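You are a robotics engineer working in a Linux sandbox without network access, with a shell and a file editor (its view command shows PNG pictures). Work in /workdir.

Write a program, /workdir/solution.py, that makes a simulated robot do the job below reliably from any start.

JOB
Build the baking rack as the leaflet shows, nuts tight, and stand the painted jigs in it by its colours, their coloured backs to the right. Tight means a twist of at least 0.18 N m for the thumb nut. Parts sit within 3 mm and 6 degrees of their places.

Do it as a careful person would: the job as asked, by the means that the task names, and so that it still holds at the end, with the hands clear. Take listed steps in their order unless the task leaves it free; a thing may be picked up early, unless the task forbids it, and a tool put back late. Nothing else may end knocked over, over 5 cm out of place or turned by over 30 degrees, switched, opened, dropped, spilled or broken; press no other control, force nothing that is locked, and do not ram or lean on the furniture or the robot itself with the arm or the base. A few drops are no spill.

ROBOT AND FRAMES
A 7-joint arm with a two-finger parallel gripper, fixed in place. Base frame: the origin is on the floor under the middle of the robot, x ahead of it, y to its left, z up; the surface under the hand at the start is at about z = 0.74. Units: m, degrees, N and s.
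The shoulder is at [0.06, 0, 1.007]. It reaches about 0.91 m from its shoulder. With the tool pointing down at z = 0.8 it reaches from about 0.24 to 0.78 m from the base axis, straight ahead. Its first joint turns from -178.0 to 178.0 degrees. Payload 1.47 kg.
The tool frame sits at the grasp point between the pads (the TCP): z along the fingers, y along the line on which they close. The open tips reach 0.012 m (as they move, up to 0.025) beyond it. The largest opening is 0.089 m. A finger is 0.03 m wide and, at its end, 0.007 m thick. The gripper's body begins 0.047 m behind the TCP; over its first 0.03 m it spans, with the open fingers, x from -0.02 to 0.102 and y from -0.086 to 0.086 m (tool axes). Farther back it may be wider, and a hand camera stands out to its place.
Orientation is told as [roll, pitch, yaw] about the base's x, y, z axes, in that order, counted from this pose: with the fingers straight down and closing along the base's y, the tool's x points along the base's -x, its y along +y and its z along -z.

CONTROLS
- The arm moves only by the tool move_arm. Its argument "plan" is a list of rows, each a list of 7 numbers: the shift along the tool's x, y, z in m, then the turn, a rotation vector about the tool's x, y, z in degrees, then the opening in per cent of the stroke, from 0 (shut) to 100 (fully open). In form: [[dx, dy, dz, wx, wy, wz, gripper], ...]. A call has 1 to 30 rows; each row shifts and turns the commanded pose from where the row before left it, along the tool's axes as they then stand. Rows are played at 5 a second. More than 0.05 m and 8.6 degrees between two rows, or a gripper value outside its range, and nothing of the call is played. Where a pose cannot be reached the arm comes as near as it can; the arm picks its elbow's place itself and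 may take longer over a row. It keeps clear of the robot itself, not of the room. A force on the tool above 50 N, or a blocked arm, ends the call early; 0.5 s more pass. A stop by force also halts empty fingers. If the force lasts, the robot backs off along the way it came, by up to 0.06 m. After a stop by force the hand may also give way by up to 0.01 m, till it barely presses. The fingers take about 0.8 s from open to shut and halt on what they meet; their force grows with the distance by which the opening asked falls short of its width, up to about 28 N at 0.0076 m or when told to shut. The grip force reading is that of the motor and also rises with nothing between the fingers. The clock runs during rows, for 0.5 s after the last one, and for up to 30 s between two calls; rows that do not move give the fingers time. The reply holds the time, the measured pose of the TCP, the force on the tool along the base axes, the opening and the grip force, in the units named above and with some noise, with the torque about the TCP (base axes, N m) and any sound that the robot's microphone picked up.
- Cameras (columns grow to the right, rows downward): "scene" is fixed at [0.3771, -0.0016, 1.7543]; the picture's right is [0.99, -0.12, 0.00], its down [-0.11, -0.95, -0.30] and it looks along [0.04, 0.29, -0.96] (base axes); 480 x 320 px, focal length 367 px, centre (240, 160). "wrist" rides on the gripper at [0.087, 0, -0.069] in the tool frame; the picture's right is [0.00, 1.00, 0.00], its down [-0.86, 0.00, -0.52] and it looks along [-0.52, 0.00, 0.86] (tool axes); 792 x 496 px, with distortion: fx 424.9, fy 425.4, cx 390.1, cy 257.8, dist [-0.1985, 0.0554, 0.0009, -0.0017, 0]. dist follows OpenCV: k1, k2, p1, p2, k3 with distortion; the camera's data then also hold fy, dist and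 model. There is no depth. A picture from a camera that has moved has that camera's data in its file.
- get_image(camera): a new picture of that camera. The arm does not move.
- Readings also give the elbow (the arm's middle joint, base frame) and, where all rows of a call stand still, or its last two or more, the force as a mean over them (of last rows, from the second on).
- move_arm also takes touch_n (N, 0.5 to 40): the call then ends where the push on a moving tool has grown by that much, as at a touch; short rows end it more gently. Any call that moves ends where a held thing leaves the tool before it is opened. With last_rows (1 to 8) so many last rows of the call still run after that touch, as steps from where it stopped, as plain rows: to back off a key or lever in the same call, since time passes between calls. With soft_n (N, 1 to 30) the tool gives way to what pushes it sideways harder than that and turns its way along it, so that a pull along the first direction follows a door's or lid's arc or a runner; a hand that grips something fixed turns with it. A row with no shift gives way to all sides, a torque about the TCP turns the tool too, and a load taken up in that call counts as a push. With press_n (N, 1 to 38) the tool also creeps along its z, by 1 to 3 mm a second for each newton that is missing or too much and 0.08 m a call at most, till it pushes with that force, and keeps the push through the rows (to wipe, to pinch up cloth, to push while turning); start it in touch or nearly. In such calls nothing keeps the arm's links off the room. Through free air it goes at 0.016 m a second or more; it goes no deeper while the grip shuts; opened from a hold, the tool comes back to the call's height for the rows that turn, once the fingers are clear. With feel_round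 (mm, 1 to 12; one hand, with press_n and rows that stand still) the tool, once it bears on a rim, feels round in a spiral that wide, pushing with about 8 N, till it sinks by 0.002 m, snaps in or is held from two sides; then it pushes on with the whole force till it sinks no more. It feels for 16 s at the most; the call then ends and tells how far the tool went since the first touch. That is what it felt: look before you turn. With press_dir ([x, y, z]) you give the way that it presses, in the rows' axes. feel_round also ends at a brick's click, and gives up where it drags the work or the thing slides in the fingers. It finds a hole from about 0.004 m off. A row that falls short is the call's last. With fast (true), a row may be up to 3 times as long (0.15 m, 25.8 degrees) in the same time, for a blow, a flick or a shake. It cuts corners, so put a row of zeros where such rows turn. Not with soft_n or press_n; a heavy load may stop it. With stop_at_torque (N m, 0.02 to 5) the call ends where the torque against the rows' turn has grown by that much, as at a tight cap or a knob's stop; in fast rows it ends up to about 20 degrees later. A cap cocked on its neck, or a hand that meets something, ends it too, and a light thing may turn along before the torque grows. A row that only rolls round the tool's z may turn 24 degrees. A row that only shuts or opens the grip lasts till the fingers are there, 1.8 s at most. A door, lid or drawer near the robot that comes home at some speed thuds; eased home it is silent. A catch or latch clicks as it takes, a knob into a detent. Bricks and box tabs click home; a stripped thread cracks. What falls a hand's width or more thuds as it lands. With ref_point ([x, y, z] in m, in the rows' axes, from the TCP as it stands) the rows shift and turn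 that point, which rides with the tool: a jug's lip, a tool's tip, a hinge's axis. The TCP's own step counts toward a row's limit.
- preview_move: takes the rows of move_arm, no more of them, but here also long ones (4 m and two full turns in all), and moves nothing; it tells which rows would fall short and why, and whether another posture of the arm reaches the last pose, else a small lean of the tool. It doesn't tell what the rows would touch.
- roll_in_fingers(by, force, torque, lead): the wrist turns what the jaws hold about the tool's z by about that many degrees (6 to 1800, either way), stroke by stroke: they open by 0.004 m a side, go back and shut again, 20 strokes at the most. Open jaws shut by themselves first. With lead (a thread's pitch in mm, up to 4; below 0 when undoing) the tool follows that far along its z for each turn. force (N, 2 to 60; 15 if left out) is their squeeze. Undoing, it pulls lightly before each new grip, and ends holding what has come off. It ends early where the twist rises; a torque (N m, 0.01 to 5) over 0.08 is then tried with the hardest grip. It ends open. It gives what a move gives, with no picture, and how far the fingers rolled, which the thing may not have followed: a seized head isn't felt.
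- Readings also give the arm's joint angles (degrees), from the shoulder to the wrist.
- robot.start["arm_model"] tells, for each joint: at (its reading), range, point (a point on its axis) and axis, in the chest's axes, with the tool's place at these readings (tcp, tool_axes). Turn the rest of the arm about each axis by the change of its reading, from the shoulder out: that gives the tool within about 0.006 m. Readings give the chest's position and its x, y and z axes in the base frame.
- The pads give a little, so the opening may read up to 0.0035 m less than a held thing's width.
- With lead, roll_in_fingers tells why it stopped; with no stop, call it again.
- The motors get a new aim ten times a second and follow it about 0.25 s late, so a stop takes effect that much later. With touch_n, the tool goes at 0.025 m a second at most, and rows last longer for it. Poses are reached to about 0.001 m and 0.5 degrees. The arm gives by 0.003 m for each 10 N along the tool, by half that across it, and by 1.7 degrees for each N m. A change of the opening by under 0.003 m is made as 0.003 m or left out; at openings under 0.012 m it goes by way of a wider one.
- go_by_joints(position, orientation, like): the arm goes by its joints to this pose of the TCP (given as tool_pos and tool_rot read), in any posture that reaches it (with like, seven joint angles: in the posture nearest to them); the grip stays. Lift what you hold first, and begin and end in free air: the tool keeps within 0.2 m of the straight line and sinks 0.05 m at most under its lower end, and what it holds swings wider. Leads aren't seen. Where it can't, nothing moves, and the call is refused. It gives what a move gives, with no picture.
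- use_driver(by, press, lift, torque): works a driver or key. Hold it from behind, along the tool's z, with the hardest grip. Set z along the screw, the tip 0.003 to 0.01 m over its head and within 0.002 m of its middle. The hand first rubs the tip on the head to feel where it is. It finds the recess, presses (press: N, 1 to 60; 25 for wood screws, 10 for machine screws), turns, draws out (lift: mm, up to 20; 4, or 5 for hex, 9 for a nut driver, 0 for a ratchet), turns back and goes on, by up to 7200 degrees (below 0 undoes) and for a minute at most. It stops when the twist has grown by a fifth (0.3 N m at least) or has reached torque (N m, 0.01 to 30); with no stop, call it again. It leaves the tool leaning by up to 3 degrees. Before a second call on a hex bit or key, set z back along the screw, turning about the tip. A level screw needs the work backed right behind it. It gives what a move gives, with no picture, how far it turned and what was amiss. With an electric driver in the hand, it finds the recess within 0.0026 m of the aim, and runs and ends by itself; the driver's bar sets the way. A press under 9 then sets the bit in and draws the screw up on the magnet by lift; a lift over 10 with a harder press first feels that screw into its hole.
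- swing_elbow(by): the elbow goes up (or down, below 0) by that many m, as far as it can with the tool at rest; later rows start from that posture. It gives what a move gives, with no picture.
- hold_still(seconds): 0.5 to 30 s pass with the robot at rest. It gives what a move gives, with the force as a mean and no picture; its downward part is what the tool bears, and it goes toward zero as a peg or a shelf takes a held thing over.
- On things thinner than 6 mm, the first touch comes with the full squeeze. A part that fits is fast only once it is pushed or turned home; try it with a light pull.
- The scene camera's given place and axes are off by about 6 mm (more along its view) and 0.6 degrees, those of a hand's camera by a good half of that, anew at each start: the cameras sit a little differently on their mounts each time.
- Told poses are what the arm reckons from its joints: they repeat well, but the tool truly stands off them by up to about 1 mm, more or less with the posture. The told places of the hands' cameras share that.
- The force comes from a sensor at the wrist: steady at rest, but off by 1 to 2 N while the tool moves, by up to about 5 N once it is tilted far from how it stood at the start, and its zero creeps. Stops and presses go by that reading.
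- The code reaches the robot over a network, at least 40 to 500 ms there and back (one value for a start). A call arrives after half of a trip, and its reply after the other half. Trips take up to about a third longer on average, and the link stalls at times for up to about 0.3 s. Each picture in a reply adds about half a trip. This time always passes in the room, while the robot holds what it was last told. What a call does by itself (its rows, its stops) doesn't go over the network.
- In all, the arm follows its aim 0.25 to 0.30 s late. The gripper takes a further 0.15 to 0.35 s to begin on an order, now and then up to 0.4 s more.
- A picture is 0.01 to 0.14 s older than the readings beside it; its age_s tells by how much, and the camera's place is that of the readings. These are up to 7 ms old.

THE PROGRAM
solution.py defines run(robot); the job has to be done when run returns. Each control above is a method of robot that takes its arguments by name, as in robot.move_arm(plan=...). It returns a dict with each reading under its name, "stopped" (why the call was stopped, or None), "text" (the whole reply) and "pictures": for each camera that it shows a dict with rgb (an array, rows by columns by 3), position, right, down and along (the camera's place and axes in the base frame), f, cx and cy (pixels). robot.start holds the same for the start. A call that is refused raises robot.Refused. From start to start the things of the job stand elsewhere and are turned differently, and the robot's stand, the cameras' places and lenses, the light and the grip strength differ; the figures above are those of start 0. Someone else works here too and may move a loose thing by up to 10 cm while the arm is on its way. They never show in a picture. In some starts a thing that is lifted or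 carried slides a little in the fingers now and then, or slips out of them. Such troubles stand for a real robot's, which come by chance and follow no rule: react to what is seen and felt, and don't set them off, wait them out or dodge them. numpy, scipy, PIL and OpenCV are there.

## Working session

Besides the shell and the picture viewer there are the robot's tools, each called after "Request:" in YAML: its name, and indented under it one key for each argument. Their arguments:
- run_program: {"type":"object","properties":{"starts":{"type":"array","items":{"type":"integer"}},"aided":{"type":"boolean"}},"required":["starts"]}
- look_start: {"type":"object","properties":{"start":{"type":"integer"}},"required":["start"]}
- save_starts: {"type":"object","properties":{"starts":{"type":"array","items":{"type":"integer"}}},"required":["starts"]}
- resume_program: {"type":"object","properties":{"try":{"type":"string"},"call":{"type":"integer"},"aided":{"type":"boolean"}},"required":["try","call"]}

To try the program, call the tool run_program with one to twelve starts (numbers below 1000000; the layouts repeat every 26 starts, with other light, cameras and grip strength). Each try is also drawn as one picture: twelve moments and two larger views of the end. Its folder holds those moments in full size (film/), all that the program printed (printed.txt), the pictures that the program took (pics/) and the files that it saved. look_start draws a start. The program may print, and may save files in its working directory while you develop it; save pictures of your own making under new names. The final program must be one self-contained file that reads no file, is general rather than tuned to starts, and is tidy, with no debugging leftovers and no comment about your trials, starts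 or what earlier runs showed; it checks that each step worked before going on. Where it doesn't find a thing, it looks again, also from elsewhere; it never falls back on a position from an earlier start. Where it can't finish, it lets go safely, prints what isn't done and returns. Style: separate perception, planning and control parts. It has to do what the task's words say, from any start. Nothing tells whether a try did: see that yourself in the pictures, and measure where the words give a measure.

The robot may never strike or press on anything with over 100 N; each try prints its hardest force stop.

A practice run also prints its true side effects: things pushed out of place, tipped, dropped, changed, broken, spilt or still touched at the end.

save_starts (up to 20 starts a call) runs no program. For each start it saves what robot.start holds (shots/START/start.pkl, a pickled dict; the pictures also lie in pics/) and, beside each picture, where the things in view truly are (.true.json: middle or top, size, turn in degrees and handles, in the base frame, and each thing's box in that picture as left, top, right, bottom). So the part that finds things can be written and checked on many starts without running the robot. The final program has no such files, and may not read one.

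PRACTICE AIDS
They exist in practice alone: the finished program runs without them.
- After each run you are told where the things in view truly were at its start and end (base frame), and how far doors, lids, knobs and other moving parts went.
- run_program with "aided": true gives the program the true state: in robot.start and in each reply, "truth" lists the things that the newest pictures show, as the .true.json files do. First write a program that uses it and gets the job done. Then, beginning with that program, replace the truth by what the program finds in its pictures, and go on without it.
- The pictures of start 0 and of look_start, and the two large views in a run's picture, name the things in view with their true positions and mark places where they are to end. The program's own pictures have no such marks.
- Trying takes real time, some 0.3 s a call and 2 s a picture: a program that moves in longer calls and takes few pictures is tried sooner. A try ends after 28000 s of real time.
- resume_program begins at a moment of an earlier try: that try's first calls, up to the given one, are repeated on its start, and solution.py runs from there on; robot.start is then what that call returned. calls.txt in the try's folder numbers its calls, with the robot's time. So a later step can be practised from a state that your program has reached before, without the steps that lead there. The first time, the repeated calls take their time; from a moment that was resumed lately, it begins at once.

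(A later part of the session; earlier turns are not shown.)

```bash
cd /workdir; grep -n "^class \|^def \|    def " src/55_grasps.py; awk '/^class SlideMap/,/^class Planner/' src/55_grasps.py | head -90; awk '/    def presses/,0' src/55_grasps.py
```

```text
15:class Grasp:
23:    def __post_init__(self):
28:def is_upright(thing):
32:def settled(thing, hold):
39:def pinches(thing):
67:def tilt_cost(drop):
73:def all_grasps(thing, terrain):
100:def way_out(tool):
106:class Goal:
116:    def pose(self):
121:class Transfer:
132:class Slide:
142:class Roll:
154:class Tightening:
163:class SlideMap:
168:    def __init__(self, part, terrain, on_table, workable):
199:    def ends(self, count):
207:    def shift(self, node):
210:    def motion(self, node):
214:    def first_leg(self, node):
224:class Planner:
227:    def __init__(self, kinematics, part, others, table):
233:    def grasps(self):
239:    def tried(self, tool):
243:    def room(self, tools, width):
252:    def loaded_hand(self, grasp):
255:    def station(self, tool, grasp, limit=np.inf):
265:    def square_pick(self, limit):
272:    def easy_to_take(self):
277:    def placing(self, grasp, goals, limit=np.inf):
295:    def transfer(self, goals, square=False, limit=12.0):
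327:    def roll(self, place):
348:    def presses(self):
365:    def can_press(self, tools):
370:    def workable(self, tools, shifts):
379:    def awkwardness(self, motions):
391:    def drag(self, on_table):
class SlideMap:
    """The ways along which a part can be dragged. It turns only where something swings its tail round."""

    CELL, HALF, TURNS = 0.005, 38, np.arange(-105, 106, 15)

    def __init__(self, part, terrain, on_table, workable):
        self.centre, ground = part.centre, terrain.height_at(part.centre)
        steps = np.arange(-self.HALF, self.HALF + 1) * self.CELL
        self.shifts = np.dstack([*np.meshgrid(steps, steps), np.zeros((len(steps),) * 2)])
        skin = part.skin[np.argsort(part.skin[:, 2])]
        skin = skin[np.unique(np.round(skin[:, :2] / (3 * MM)), axis=0, return_index=True)[1]]
        spots = self.centre + self.shifts
        self.hits = hits = np.array([
            (terrain.height_at(spots[:, :, None] + (skin - self.centre) @ rot(Z, turn).T)
             > np.maximum(skin[:, 2], ground) + MM).sum(axis=2) for turn in self.TURNS])
        nodes = np.arange(hits.size).reshape(hits.shape)
        self.start = nodes[len(self.TURNS) // 2, self.HALF, self.HALF]
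        step_up = terrain.height_at(spots) - ground
        passable = ((hits <= hits.flat[self.start] + 1) & (step_up < 3 * MM) & (step_up > -0.015)
                    & (on_table(spots) | (np.linalg.norm(self.shifts, axis=2) < 0.02) & ~on_table(self.centre)))
        free = passable.any(axis=0)
        free[free] = workable(self.shifts[free])
        free[self.HALF, self.HALF] = True
        passable &= free
        froms, links = nodes[1:-1, 1:-1, 1:-1].ravel(), []
        for down, right, swing in itertools.product((-1, 0, 1), repeat=3):
            ahead = froms + down * len(steps) + right
            tos = ahead + swing * len(steps) ** 2
            usable = passable.flat[tos] & ((swing == 0) | (hits.flat[ahead] > hits.flat[tos] + 1)
                                           & (hits.flat[ahead] > hits.flat[froms]) & (part.shape is JIG))
            efforts = np.hypot(down, right) * self.CELL * (15 + 3 * hits.flat[tos]) + 0.4 * abs(swing) + 1e-6
            links.append((efforts[usable], froms[usable], tos[usable]))
        efforts, froms, tos = map(np.concatenate, zip(*links))
        self.efforts, self.before = dijkstra(csr_matrix((efforts, (froms, tos)), (hits.size,) * 2),
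                                             indices=self.start, return_predecessors=True)

    def ends(self, count):
        """Some of the nodes at which the part lies free, the nearest first."""
        _, rows, columns = np.indices(self.hits.shape)
        efforts = np.where((self.hits == 0) & (rows % 2 == 0) & (columns % 2 == 0),
                           self.efforts.reshape(self.hits.shape), np.inf).ravel()
        nodes = np.argsort(efforts)[:count]
        return nodes[np.isfinite(efforts[nodes])]

    def shift(self, node):
        return self.shifts[np.unravel_index(node, self.hits.shape)[1:]]

    def motion(self, node):
        turn = self.TURNS[node // self.hits[0].size]
        return pose(rot(Z, turn), self.centre + self.shift(node)) @ pose(p=-self.centre)

    def first_leg(self, node):
        """The longest straight shift that keeps close to the way to this node."""
        way = [node]
        while way[-1] != self.start:
            way.append(self.before[way[-1]])
        way = self.shift(np.array(way))
        return next(end for k, end in enumerate(way)
                    if np.linalg.norm(np.cross(way[k:], unit(end)), axis=1).max() < 6 * MM)


class Planner:
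    def presses(self):
        """The poses in which the shut fingers bear on the top of the part, and their costs."""
        skin = self.part.skin
        near = skin[np.linalg.norm((skin - self.part.centre)[:, :2], axis=1) < 8 * MM]
        top = near[near[:, 2] > near[:, 2].max() - 0.4 * MM].mean(axis=0)
        bearings = [(np.eye(3), (x, y), 0.06 * abs(x) + 0.15 * abs(y)) for x in (0, 7, -7, 11, -11) for y in (0, 4, -4)]
        for lean in (15, -15, 30, -30, 45, -45):
            side = np.sign(lean)
            bearings += [(rot(Y, lean), (-15 * side, 0), 1 + abs(lean) / 60),
                         (rot(X, lean), (0, 7.6 * side), 1.3 + abs(lean) / 60)]
        tools, costs = [], []
        for (lean, spot, cost), yaw in itertools.product(bearings, range(0, 360, 15)):
            axes = rot(Z, yaw) @ TOOL_DOWN @ lean
            tools.append(pose(axes, top - axes @ (spot[0] * MM, spot[1] * MM, fingertip(0))))
            costs.append(cost + self.tried(tools[-1]))
        return np.array(tools), np.array(costs)

    def can_press(self, tools):
        usable = self.reach.overstretch(tools) < 0.02
        usable[usable] = self.terrain.clears(tools[usable], hand_between(0, 0))
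        return usable

    def workable(self, tools, shifts):
        """For each shift of the part, whether one of the presses has room there."""
        left = np.arange(len(shifts))
        for tool in tools:
            moved = np.tile(tool, (len(left), 1, 1))
            moved[:, :3, 3] += shifts[left]
            left = left[~self.can_press(moved)]
        return ~np.isin(np.arange(len(shifts)), left)

    def awkwardness(self, motions):
        """How hard the part is to pinch after each of the motions."""
        bare = all_grasps(self.part, Terrain([], self.terrain.height_at(self.part.centre), np.zeros(3)))
        if not bare:
            bare = [Grasp(inverse(self.part.pose) @ pose(TOOL_DOWN, self.part.centre + 0.03 * Z), 0.03)]
        samples = {grasp.family[:2]: grasp for grasp in sorted(bare, key=lambda grasp: -grasp.cost)}
        costs = []
        for grasp in sorted(samples.values(), key=lambda grasp: grasp.cost)[:14]:
            tools = motions @ self.part.pose @ grasp.hold
            costs.append(np.minimum(self.room(tools, grasp.width)[0], 6) + 100 * self.reach.overstretch(tools))
        return np.min(costs, axis=0) + 2 * np.minimum(costs, 2).mean(axis=0)

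    def drag(self, on_table):
        """The next straight drag on the best way to where the part is easier to pinch, or None."""
        (presses, press_costs), hand = self.presses(), hand_between(0, 0)
        usable = self.can_press(presses)
        if not usable.any():
            return None
        tools = presses[usable]
        press_costs = press_costs[usable] + ~self.terrain.clears(tools, hand_between(0, 0, 3))
        samples = np.vstack([tools[::len(tools) // 12 + 1], presses[::7]])
        slides = SlideMap(self.part, self.terrain, on_table, functools.partial(self.workable, samples))
        ends = slides.ends(1500)
        here, *there = self.awkwardness(np.array([np.eye(4), *map(slides.motion, ends)]))
        costs = np.where(np.array(there) < here - 0.5, there + slides.efforts[ends], np.inf)
        station = functools.lru_cache(None)(lambda press: self.reach.station(tools[press], hand))
        best, limit, legs = None, np.inf, []
        for k in np.argsort(costs)[:400]:
            leg = slides.first_leg(ends[k]) if costs[k] < limit else 0 * Z
            if any(distance(leg, other) < 0.012 for other in legs) or not leg.any():
                continue
            legs.append(leg)
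            left, shares = np.arange(len(tools)), np.zeros(len(tools))
            for share in np.linspace(0, 1, int(np.linalg.norm(leg) / 0.006) + 2)[1:]:
                left = left[self.terrain.clears(pose(p=share * leg) @ tools[left], hand)]
                shares[left] = share
            totals = costs[k] + press_costs + 4 * (1 - shares)
            totals[(shares < 1) & (shares * np.linalg.norm(leg) < 0.02)] = np.inf
            for press in np.argsort(totals)[:40]:
                if totals[press] >= limit:
                    break
                end = shifted(tools[press], shares[press] * leg)
                if station(press) and totals[press] + station(press).cost < limit and self.reach.follows(
                        station(press), end, hand):
                    limit = totals[press] + station(press).cost
                    best = Slide(self.part, None, station(press), end, limit)
        return best
```

```bash
cd /workdir; cat dev.py watch.py; tail -2 train4.log
```

```text
import os,pickle,time,traceback,sys,json
cv2.setNumThreads(1)
_C=open('moves.txt','w',buffering=1);_J=open('joints.txt','w',buffering=1);_T=open('trace.txt','w',buffering=1);_LOG=[];_W=[None];_c0=time.process_time()
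def tr(*a):
    w=_W[0];print('%4.0f %3.0f'%(w.arm.reading['t'] if w else 0,time.process_time()-_c0),*a,file=_T)
def mmv(v): return (np.asarray(v)*1e3).round(1).tolist()
def tilt(T): return round(np.degrees(np.arccos(-T[2,2]*.9999)))
def desc(p):
    if p is None: return 'None'
    n=f'{p.part.name}@{mmv(apply(inverse(_W[0].scene.stand.pose),p.part.centre))} up{p.part.pose[2,2]:.2f} q{p.part.quality:.2f} '
    if isinstance(p,Slide): return n+f"{'pull' if p.grasp else 'drag'}{distance(p.end[:3,3],p.pick.tool[:3,3])*1e3:.0f}/{p.cost:.1f}"
    if isinstance(p,Tightening): return n+'tighten'
    if isinstance(p,Roll): return n+'roll/%.1f'%p.cost
    return n+f"{'F' if p.goal.final else p.goal.base.shape.name[0].upper() if p.goal.base else 'T'}{tilt(p.pick.tool)}>{tilt(p.place.tool)}/{p.cost:.1f} {p.grasp.family[:2]} pad{PAD_POINTS[p.grasp.family[2]].tolist()} open{(p.pick.opening-p.grasp.width)*1e3:.0f}"
def wrap(cls,name,after):
    f=getattr(cls,name)
    def g(self,*a,**k):
        try: r=f(self,*a,**k)
        except (Trouble,Stale) as e:
            if not getattr(e,'seen',0): e.seen=1;tr('  !!',name,type(e).__name__,e)
            raise
        after(self,r,*a,**k);return r
    setattr(cls,name,g)
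def snap(w): return [(t.name,t.pose.copy(),t.built_in,t is w.held,t.quality,id(t)) for t in w.scene.things]
def _pic(w,v):
    v.n=len(_LOG);_LOG.append(dict(t=w.arm.reading['t'],told=v.told,tool=v.tool,width=w.arm.width,corr=w.camera.correction,before=snap(w),hold=w.hold if w.held else None,truth=_TR[0],caller=sys._getframe(2).f_code.co_name,table=w.scene.table,posture=w.arm.posture))
wrap(Scout,'picture',_pic)
_up=Scene.update
def _update(sc,views,held=None):
    old={t:t.centre.copy() for t in sc.things};r=_up(sc,views,held);w=_W[0]
    msg=[f'-{t.name}' for t in old if t not in sc.things]+[f'+{t.name}{mmv(apply(inverse(sc.stand.pose),t.centre))}q{t.quality:.2f}' for t in sc.things if t not in old]+[f'~{t.name}{mmv(t.centre-old[t])}q{t.quality:.2f}' for t in sc.things if t in old and distance(t.centre,old[t])>1.2e-3]
    tr('    see',[v.n for v in views][::max(1,len(views)-1)],'stand q%.2f'%sc.stand.quality,*msg)
    for v in views: _LOG[v.n]['after']=snap(w)
    if len(views)>1: pickle.dump(_LOG,open('log.pkl','wb'))
    return r
Scene.update=_update
_fh=find_hold
def find_hold(view,shape,hold):
    h,q=_fh(view,shape,hold);A,B=inverse(hold),inverse(h);c=JIG_HEAD if shape is JIG else np.zeros(3)
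    tr('    hold',view.n,mmv(apply(B,c)-apply(A,c)),np.degrees(rotvec(B[:3,:3]@A[:3,:3].T)).round(1).tolist(),'q%.2f'%q)
    return (hold,q) if os.path.exists('/workdir/NOHOLD') else (h,q)
wrap(Strategy,'next_move',lambda s,r,pl:tr('PLAN',len(pl),pl[0].name.split(' (')[0],'::',desc(r)))
wrap(Worker,'lower',lambda s,r,*a,**k:r and tr('    lower short',round(r*1e3,1),s.arm.force.round(1).tolist(),sys._getframe(2).f_code.co_name))
wrap(Worker,'grip',lambda s,r,m:tr('  grip w%.1f f%.0f'%(s.arm.width*1e3,s.arm.reading['grasp_force'])))
wrap(Worker,'seat',lambda s,r,g,t,wd:tr('  seat',r,mmv(s.arm.tool[:3,3]-t[:3,3]),s.arm.force.round(1).tolist()))
wrap(Worker,'transfer',lambda s,r,m:m.goal.final and tr('  result',mmv(apply(inverse(s.scene.stand.pose),m.part.centre)),'q%.2f'%m.part.quality,'misfit %.2f'%min(misfit(m.part,p,s.scene.stand) for st in leaflet_steps() for p in st if p.shape is m.part.shape)))
for n in('approach','travel','recover','drag','pull','deliver'): wrap(Worker,n,lambda *a,**k:0)
_call=Arm.call
def _c(a,control,**k):
    z=a.tool[2,3];q0=a.posture
    if a.reading['t']>_CAP[0]: raise TimeoutError
    try: _call(a,control,**k)
    except Trouble as e:
        if control=='go_by_joints': print('NO',q0.round().tolist(),np.round(k['like']).tolist(),str(e)[25:60],file=_J)
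        raise
    print('%.1f'%a.reading['t'],control,len(k.get('plan',())),{x:y for x,y in k.items() if x in('touch_n','press_n','feel_round','soft_n')},mmv(np.sum(k['plan'],0)[:3]) if 'plan' in k else '',mmv(a.tool[:3,3]),a.force.round(1).tolist(),'w%.1f'%(a.width*1e3),(a.stopped or '')[:60],'|',a.reading['text'].split('t:')[0][:150].replace('\n',' ') if not a.stopped else '',file=_C)
    if control=='go_by_joints': print('OK',q0.round().tolist(),np.round(k['like']).tolist(),a.posture.round().tolist(),file=_J)
    if control=='roll_in_fingers': tr('    roll',a.reading.get('fingers rolled'),'dz%.1f'%((a.tool[2,3]-z)*1e3),a.stopped)
    elif 'feel_round' in k: tr('    feel dz%.1f'%((a.tool[2,3]-z)*1e3),a.stopped)
    elif a.stopped and 'touch_n' not in k: tr('    stop',control,a.stopped)
Arm.call=_c
wrap(Job,'search',lambda s,r:tr('SEARCH lost',s.scene.lost))
wrap(Scout,'first_survey',lambda s,r:tr('SURVEY',mmv(s.camera.correction[:3,3]),np.degrees(rotvec(s.camera.correction[:3,:3])).round(2),'table %.1f'%(s.scene.table*1e3),'missing',s.scene.missing(),[(t.name,round(float(t.quality),2)) for t in s.scene.things if t.shape not in SMALL_PARTS]))
_TR=[None];_CAP=[3600];_print=print
def print(*a,**k):
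    if 'file' in k: return _print(*a,**k)
    tr('PRINT',*a)
def run(robot):
    _gi=robot.get_image
    def gi(**k):
        r=_gi(**k);_TR[0]=r.get('truth');return r
    robot.get_image=gi
    job=Job(robot);_W[0]=job.worker
    try:
        try: job.do()
        except Trouble as e: print('Giving up',e)
        job.leave()
    except TimeoutError: _print('TIME')
    except Exception: tr(traceback.format_exc());_print(traceback.format_exc()[-300:])
    pickle.dump(_LOG,open('log.pkl','wb'));tr('END');_print('cpu %.0f pics %d undone %d'%(time.process_time()-_c0,len(_LOG),sum(not p.part for st in job.steps for p in st)))

_USE[0]=0
def errors(w,views):
    "how far the beliefs are from the truth, for things in view"
    sc=w.scene;out=[];T=[u for u in _TR[0] or [] if any(k in u['name'] for k in('jig','spacer','thumb','slotted','baking stand')) and max(u['size'])<.3]
    for u in T:
        c=[t for t in sc.things if tname(t)==u['name']];t=min(c,key=lambda t:distance(mid(t),u['centre']),default=None)
        if t is w.held and t: continue
        e=None if t is None else mid(t)-u['centre'];key=(u['name'],tuple(np.round(np.array(u['centre'])*200)))
        if e is None or np.linalg.norm(e)>.015: m='LOST'
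        else:
            a=angle_between(t.pose[:3,2],Z);da=abs(a-u['tilt']) if t.shape in(JIG,NUT) else 0 if t.shape is FALLEN_BAR else abs(min(a,180-a)-min(u['tilt'],180-u['tilt']))
            m=f"{mmv(e)}/{da:.0f}" if np.linalg.norm(e)>(.003 if t.shape is JIG else .0022) or da>8 else ''
        if m!=_SEEN.get(key,'') and not(m and m!='LOST' and _SEEN.get(key,'') not in('','LOST')): out.append(f"{u['name'].replace('bait fish ','').replace('thumb ','')}@{np.round(apply(inverse(sc.stand.pose),u['centre'])*1e3).astype(int).tolist()}t{u['tilt']:.0f}:{m or 'ok'}")
        _SEEN[key]=m
    if out: tr('      ERR',*out)
_SEEN={};_up2=Scene.update
def _update2(sc,views,held=None):
    r=_up2(sc,views,held);errors(_W[0],views);return r
Scene.update=_update2
_ap=Worker.approach
def _ap2(w,move):
    r=_ap(w,move);u=truth_of(move.part)
    if u: tr('    aim err',mmv(mid(move.part)-u['centre']),'tilt %.0f/%.0f'%(angle_between(move.part.pose[:3,2],Z),u['tilt']),'yaw %.0f'%((heading(move.part.pose[:3,0])-u['yaw']+90)%180-90) if move.part.shape in(JIG,*BARS) else '','q%.2f'%move.part.quality)
    return r
Worker.approach=_ap2
21861 0.07 0.7706 3.22
29310 0.09 0.7492 21.43
```

```bash
cd /workdir; grep -h "stop" runs/021_start{102,91,79,95,96}/trace.txt | cut -c1-140 | head -20; awk '$1>468 && $1<480' runs/021_start102/moves.txt | cut -c1-200; awk '$1>360 && $1<372' runs/021_start91/moves.txt | cut -c1-200; cat rv.py | head -50; cat src/60_arm.py | sed -n 15,81p
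```

```text
 243  10     stop move_arm stopped in row 7: the force on the tool passed its limit at 50 N (the readings are from after the stop); the comm
 476  19     stop move_arm stopped in row 4: the force on the tool passed its limit at 50 N (the readings are from after the stop); the comm
  18   1     stop move_arm stopped in row 4: the force on the tool passed its limit at 50 N (the readings are from after the stop); the comm
 340  18     stop move_arm stopped in row 7: the force on the tool passed its limit at 50 N (the readings are from after the stop); the comm
 368  20     stop move_arm stopped in row 3: the force on the tool passed its limit at 50 N (the readings are from after the stop); the comm
 445  23     stop move_arm stopped in row 5: the force on the tool passed its limit at 50 N (the readings are from after the stop); the comm
 672  30     stop move_arm stopped in row 7: the force on the tool passed its limit at 50 N (the readings are from after the stop); the comm
 526  18     stop move_arm stopped in row 7: the force on the tool passed its limit at 50 N (the readings are from after the stop); the comm
468.9 move_arm 5 {} [0.0, 0.0, 122.4] [246.8, 495.6, 787.8] [0.2, 0.1, -0.2] w0.0  | 
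470.2 move_arm 3 {} [0.0, 0.0, 0.0] [246.8, 495.7, 787.9] [0.1, 0.0, -0.2] w0.0  | 
472.6 move_arm 9 {'touch_n': 2} [0.0, 0.0, 17.0] [246.9, 496.1, 776.5] [-0.1, 0.2, 0.4] w0.0 stopped in row 8: the force on the tool changed by as much a | 
474.1 move_arm 4 {'press_n': np.float64(8.8)} [0.0, 0.0, 0.0] [247.8, 498.5, 776.5] [-0.7, -0.3, 10.0] w0.0  | 
475.5 move_arm 7 {'press_n': np.float64(8.8)} [-0.0, 26.0, -0.1] [251.9, 492.8, 776.5] [0.4, 0.1, 0.5] w0.0 stopped in row 4: the force on the tool passed its limit at  | 
476.9 move_arm 3 {} [0.2, -0.1, -20.0] [251.6, 492.6, 796.0] [0.1, 0.2, -0.3] w0.0  | 
478.6 move_arm 5 {} [1.0, -0.8, -113.9] [251.9, 492.1, 909.8] [0.1, 0.2, -0.5] w0.0  | 
360.6 go_by_joints 0 {}  [489.5, 329.9, 911.0] [-0.2, -0.3, -0.4] w0.0  | 
362.3 move_arm 5 {} [0.0, -60.9, 105.6] [489.4, 330.1, 787.5] [-0.1, -0.3, -0.4] w0.0  | 
363.5 move_arm 3 {} [0.0, 0.0, 0.0] [489.5, 330.1, 788.8] [-0.1, -0.1, -0.2] w0.0  | 
365.9 move_arm 9 {'touch_n': 2} [0.0, -8.5, 14.7] [490.1, 330.1, 776.0] [0.0, -0.4, 0.6] w0.0 stopped in row 9: the force on the tool changed by as much a | 
367.3 move_arm 4 {'press_n': np.float64(8.8)} [0.0, 0.0, 0.0] [491.7, 331.0, 774.6] [0.1, -1.3, 8.1] w0.7  | 
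368.3 move_arm 7 {'press_n': np.float64(8.8)} [0.1, 22.6, 12.9] [489.4, 330.2, 775.6] [0.1, -0.4, 1.2] w0.0 stopped in row 3: the force on the tool passed its limit at  | 
369.5 move_arm 3 {} [0.0, 9.9, -17.4] [489.8, 329.5, 794.8] [0.0, -0.1, -0.6] w0.0  | 
371.1 move_arm 5 {} [0.0, 56.8, -100.0] [489.2, 329.6, 910.2] [-0.3, -0.2, -0.8] w0.0  | 
"""rv.py RUN n n n ... [-l] [-b] [-c x0,y0,x1,y1]: pictures with believed outlines (after; -b before), -l adds label maps"""
import sys,pickle,glob,cv2,numpy as np,os
sys.path.insert(0,'/workdir')
import sol as S,vis
SH={s.name:s for s in (S.STAND,S.BAR,S.HOLDER,S.PEG_BOARD,S.OTHER_BOARD,S.LEAFLET,S.FALLEN_BAR,*S.SMALL_PARTS)}
START=pickle.load(open('/workdir/shots/0/start.pkl','rb'))
def rundir(r): return glob.glob('/workdir/runs/%s*'%r)[0] if '_' not in r else '/workdir/runs/%03d_start%s'%(int(r.split('_')[0]),r.split('_')[1].replace('start',''))
def things(snap):
    out=[]
    for name,T,built,held,q,i in snap:
        col=name.split()[0] if name.endswith('jig') and ' ' in name else ''
        t=S.Thing(SH['jig' if name.endswith('jig') else name],T,col);t.built_in=built;t.held=held;t.quality=q;t.id=i;out.append(t)
    return out
class Run:
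    def __init__(s,r):
        s.d=rundir(r);s.log=pickle.load(open(s.d+'/log.pkl','rb'));s.files=sorted(f for f in glob.glob(s.d+'/pics/*_wrist.png') if not os.path.basename(f).startswith('000_'))
        s.files.sort(key=lambda f:int(os.path.basename(f).split('_')[0]))
        s.cam=S.WristCamera(START);s.cam.correction=s.log[-1]['corr'];s.cam.mount=S.inverse(s.log[0]['tool'])@s.log[0]['told']
    def rgb(s,n): return cv2.imread(s.files[n])[...,::-1]
    def view(s,n,label=True):
        v=S.View.__new__(S.View);v.camera=s.cam;v.told=s.log[n]['told'];v.tool=s.log[n]['tool'];v.n=n
        if label: v.labels=s.cam.labeller(s.rgb(n))
        return v
    def things(s,n,when='after'):
        e=s.log[n];return things(e.get(when,e['before']))
def draw(im,v,ths,k=1,col=None):
    for t in ths:
        if t.shape is S.LEAFLET: continue
        p=t.shape.outline(S.apply(S.inverse(t.pose),v.eye))[0];px,ok=v.project(S.apply(t.pose,p))
        for x,y in px[ok]: cv2.circle(im,(int((x+.5)*k),int((y+.5)*k)),1,col or((0,0,255) if getattr(t,'held',0) else (0,255,0)),-1)
def sheet(tiles,cols,out='/workdir/v/a.png'):
    while len(tiles)%cols: tiles.append(tiles[0]*0)
    cv2.imwrite(out,np.vstack([np.hstack(tiles[i:i+cols]) for i in range(0,len(tiles),cols)]))
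if __name__=='__main__':
    a=sys.argv[1:];R=Run(a[0]);crop=(0,0,792,496)
    if '-c' in a: i=a.index('-c');crop=eval(a[i+1]);del a[i:i+2]
    ns=[int(x) for x in a[1:] if x[0]!='-'];tiles=[];x0,y0,x1,y1=crop
    for n in ns:
        v=R.view(n,'-l' in a);im=R.rgb(n)[...,::-1].copy()
        if '-n' not in a: draw(im,v,R.things(n,'before' if '-b' in a else 'after'))
        ims=[im]+([np.array(vis.PAL,np.uint8)[v.labels[0]][...,::-1].copy()] if '-l' in a else [])
        for im in ims:
            im=im[y0:y1,x0:x1].copy();cv2.putText(im,str(n),(3,16),0,.6,(255,255,255),2);tiles.append(im)
    sheet(tiles,max(2,1600//(x1-x0)//2*2))

    def __init__(self, spot):
        super().__init__()
        self.spot = spot


class Arm:
    """Moves the tool to poses in the base frame and keeps the newest readings."""

    def __init__(self, robot):
        self.robot = robot
        self.kinematics = Kinematics(robot.start)
        self.opening = FULL_OPENING               # as it was last asked for
        self.note(robot.start)
        self.aim = self.tool                      # the commanded pose, from which rows go on

    def note(self, reading):
        self.reading = reading
        self.tool = told_tool_pose(reading)
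        self.posture = np.array(reading["joint angles"])
        self.width = reading["width"]
        self.force = np.array(reading["contact_force"])
        self.stopped = reading.get("stopped")

    def call(self, control, **arguments):
        try:
            self.note(getattr(self.robot, control)(**arguments))
        except self.robot.Refused as refusal:
            raise NoWay(f"the robot refused a move ({refusal})") from refusal
        self.aim = self.tool

    def play(self, rows, **options):
        grip = float(np.clip(100 * self.opening / FULL_OPENING, 0, 100))
        for first in range(0, len(rows), 30):
            self.call("move_arm", plan=[[*map(float, row), grip] for row in rows[first:first + 30]],
                      **options)
            if self.stopped:
                break

    def move(self, *targets, step=0.025, **options):
        """Goes straight from target to target, `step` at most in a row."""
        rows, here = [], self.aim
        for target in targets:
            count = int(max(distance(here[:3, 3], target[:3, 3]) / step, turn_between(here, target) / 6)) + 1
            start = here
            for k in range(count):
                there = blend(start, target, (k + 1) / count)
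                change = inverse(here) @ there
                rows.append([*change[:3, 3], *np.degrees(rotvec(change[:3, :3]))])
                here = there
        self.play(rows, **options)
        if not self.stopped and not {"press_n", "soft_n"} & set(options):
            self.aim = here

    def rest(self, count=2, **options):
        self.move(*[self.aim] * count, **options)

    def set_opening(self, opening):
        self.opening = opening
        self.rest(1)

    def swing(self, posture, tool):
        angles = Rotation.from_matrix(tool[:3, :3] @ TOOL_DOWN).as_euler("xyz", degrees=True)
        self.call("go_by_joints", position=tool[:3, 3].tolist(), orientation=angles.tolist(),
                  like=posture.tolist())
        if not self.stopped:
            self.aim = tool
```

```bash
cd /workdir; ls runs/021_start91 runs/021_start91/film | head -40; cat runs/021_start91/printed.txt | head; grep -h "passed its limit" runs/021_start91/calls.txt | head -3; head -c 600 runs/021_start91/calls.txt; cat oracle.py | head -70; cat build.py
```

```text
runs/021_start91:
calls.txt
film
film.png
joints.txt
log.pkl
moves.txt
pics
printed.txt
solution.py
trace.txt

runs/021_start91/film:
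00_0s.png
01_26s.png
02_61s.png
03_88s.png
04_130s.png
05_163s.png
06_229s.png
07_286s.png
08_397s.png
09_492s.png
10_640s.png
11_700s.png
TIME
cpu 38 pics 47 undone 20
1 2.1 s go_by_joints
2 2.1 s get_image
3 4.4 s move_arm
4 4.5 s get_image
5 9.9 s go_by_joints
6 11.7 s move_arm
7 12.8 s move_arm
8 15.3 s move_arm
9 16.6 s move_arm
10 17.9 s move_arm
11 19.0 s move_arm
12 20.6 s move_arm
13 20.7 s get_image
14 23.3 s go_by_joints
15 24.9 s move_arm
16 26.1 s move_arm
17 28.3 s move_arm
18 29.6 s move_arm
19 31.6 s move_arm
20 32.8 s move_arm
21 34.4 s move_arm
22 34.5 s get_image
23 38.2 s go_by_joints
24 40.0 s move_arm
25 41.1 s move_arm
26 43.4 s move_arm
27 44.8 s move_arm
28 46.8 s move_arm
29 48.0 s move_arm
30 49.6 s move_arm
31 49.6 s get_image
32 5
from scipy.optimize import linear_sum_assignment
_SH={'stand':STAND,'bar':BAR,'holder':HOLDER,'board':PEG_BOARD,'board2':OTHER_BOARD,'leaflet':LEAFLET,'short':SHORT_SPACER,'long':LONG_SPACER,'nut':NUT}
def mid(t): return apply(t.pose,(0,0,{BAR:.014,STAND:.039,FALLEN_BAR:.009}.get(t.shape,0)))
def tname(t): return {BAR:'slotted bar',FALLEN_BAR:'slotted bar',STAND:'baking stand',NUT:'thumb nut'}.get(t.shape,t.name.replace('jig','bait fish jig'))
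def truth_of(part):
    sc=_W[0].scene;a=[t for t in sc.things if t.name==part.name];b=[t for t in _TR[0] if t['name']==tname(part)]
    if not b: return None
    i,j=linear_sum_assignment([[np.sqrt(distance(mid(t),u['centre'])) for u in b] for t in a])
    return next((b[y] for x,y in zip(i,j) if a[x] is part),None)
_fs=Scout.first_survey
_A=pickle.load(open('/workdir/fit2.pkl','rb'));_USE=[1]
def layout_of(truth):
    tb=[np.array(t['centre']) for t in truth if t['name'] in('slotted bar','baking stand')]
    return min(_A,key=lambda i:sum(min(distance(T[:2,3],c[:2]) for c in tb) for k,T,s in _A[i] if k in('bar','stand')))
def _ofs(w,survey=True):
    if survey: _fs(w)
    if not _USE[0]: return
    sc=w.scene;A=_A;i=layout_of(w.robot.start['truth'])
    th=[Thing(_SH.get(k,JIG),T.copy(),'' if k in _SH else k) for k,T,s in A[i] if not(k=='nut' and s<.45)]
    L=[t for t in th if t.shape is LEAFLET][0];th.append(Thing(LEAFLET,L.pose@pose(p=(.62,0,0))))
    sc.things=th;sc.stand=sc.all(STAND)[0];sc.table=float(np.mean([t.pose[2,3] for t in th if t.shape in(STAND,BAR,HOLDER)]))
    for t in th:
        if t.shape in SMALL_PARTS and t.shape is not JIG: sc.settle(t)
    sc.lost=sc.missing();tr('ORACLE layout',i,'table %.1f'%(sc.table*1e3),[(t.name,round(distance(mid(t),u['centre'])*1e3,1)) for t in th if (u:=truth_of(t)) and distance(mid(t),u['centre'])>1.5e-3])
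    _ON[0]=1
Scout.first_survey=_ofs;_ON=[0]
_fp=Scene.follow_part
def _ofp(sc,part,views):
    if not _ON[0]: return _fp(sc,part,views)
    u=truth_of(part);part.quality=1
    if u is None and (part.handled==0 or part.tight) or u and distance(mid(part),u['centre'])<1.6e-3 and(part.shape is not JIG or abs((heading(part.pose[:3,0])-u['yaw']+180)%360-180)<3 and abs(angle_between(part.pose[:3,2],Z)-u['tilt'])<4):
        part.views=part.views or views[:2];return False
    if u is None: return _fp(sc,part,views)
    old=part.pose;start=shifted(old,u['centre']-mid(part));B=Blocks(sc.others(part));V=nearest_views(views,np.array(u['centre']),B,4);part.pose=start
    if part.shape is JIG:
        O=jig_options(u,old)
        if O: part.pose=max(O,key=lambda T:(fit(V,JIG,T,trust(.0005,3),(5,3),B)[1].quality if V else 0)+.1*(turn_between(T,old)<15))
        if O and V and not is_upright(part): part.pose=tpose(u,fit(V,JIG,part.pose,trust(.0005,2),(5,3),B)[0],trust(.01,3))[0]
    elif V:
        fits=[fit(V,part.shape,start,blocks=B)]+([search_pose(V,part.shape,part.centre,B,sc.seats())] if len(V)>1 else [])
        fits=[f for f in fits if distance(f[0][:3,3],u['centre'])<2e-3 and abs(abs(f[0][2,2])-abs(np.cos(np.radians(u['tilt']))))<.2]
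        if fits: part.pose=max(fits,key=lambda f:f[1].quality)[0]
    sc.settle(part);part.pose=shifted(part.pose,u['centre']-mid(part)) if distance(mid(part),u['centre'])>1.9e-3 else part.pose
    part.views=V;return distance(old[:3,3],part.pose[:3,3])>3e-3
Scene.follow_part=_ofp
_fl=Scene.follow_large
def _ofl(sc,t,views):
    u=truth_of(t) if _ON[0] else None
    if not _ON[0]: return _fl(sc,t,views)
    if u is None or distance(mid(t),u['centre'])<1.3e-3 and not(t is sc.stand and t.handled):
        t.views=t.views or views[:1];return False
    if distance(mid(t),u['centre'])>4e-3 and u['tilt']<3:
        y=heading(t.pose[:3,0]);y+=(u['yaw']-y+90)%180-90;sc.move_large(t,flat_pose(*u['centre'][:2],t.pose[2,3]+u['centre'][2]-mid(t)[2],y));_fl(sc,t,views);return True
    return _fl(sc,t,views)
Scene.follow_large=_ofl
_lm=Scene.look_for_more
def _olm(sc,views):
    if not _ON[0] or sc.missing()>sc.lost or len(sc.all(NUT))<4: _lm(sc,views)
Scene.look_for_more=_olm
_fh2=find_hold
def find_hold(view,shape,hold):
    h,q=_fh2(view,shape,hold);w=_W[0];w.held.pose=view.tool@inverse(hold);u=truth_of(w.held)
    if u is None: return (h if q>.55 or not _ON[0] else hold),q
    if shape is JIG:
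        T,c=held_pose(u,view.tool,hold);A,B=view.tool@inverse(hold),view.tool@inverse(h);ax=view.tool[:3,:3].T
        tr('      true',mmv(ax@(apply(T,JIG_HOOK)-apply(A,JIG_HOOK))),round(turn_between(T,A)),'seen',mmv(ax@(apply(T,JIG_HOOK)-apply(B,JIG_HOOK))),round(turn_between(T,B)),'c%.0f'%c)
        if not _ON[0]: return h,q
        return (hold if turn_between(T,A)<5 and distance(T[:3,3],A[:3,3])<2.5e-3 else inverse(T)@view.tool),q
    e0=u['centre']-mid(w.held);e1=u['centre']-mid(replace(w.held,pose=view.tool@inverse(h)))
import glob,pickle,base64,numpy as np,sys,os,textwrap
ORDER=['c0','d1','c1','d2','c2','d3','c3','d4','c4','u3','e3','u2','e2','u1','e1','u0','s0','o']
def weights(path):
    P=pickle.load(open(path,'rb'));b=b''
    for k in ORDER:
        w=P[k];s=(np.abs(w).max(0)/127).clip(1e-4).astype('<f2');q=np.clip(np.round(w/s.astype('f4')),-127,127).astype('i1');b+=q.tobytes()+s.tobytes()+P[k+'b'].astype('<f2').tobytes()
    t=base64.b85encode(b).decode()
    return '# '+'='*86+'\n# The weights of the pixel labeller: per layer, 8-bit steps, then 16-bit scales and biases\n# '+'='*86+'\n\nLABELLER_WEIGHTS = """\n'+'\n'.join(t[i:i+100] for i in range(0,len(t),100))+'\n"""\n'
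def source():
    net=open('/workdir/NET').read().strip()
    return '\n\n\n'.join(open(f).read().strip('\n') for f in sorted(glob.glob('/workdir/src/*.py')))+'\n\n\n'+weights('/workdir/'+net)
if __name__=='__main__':
    s=source();open('/workdir/sol.py','w').write(s)
    if len(sys.argv)>1: open('/workdir/solution.py','w').write(s+('' if sys.argv[1]=='final' else ''.join('\n'+open('/workdir/'+f).read() for f in sys.argv[1:])))
```

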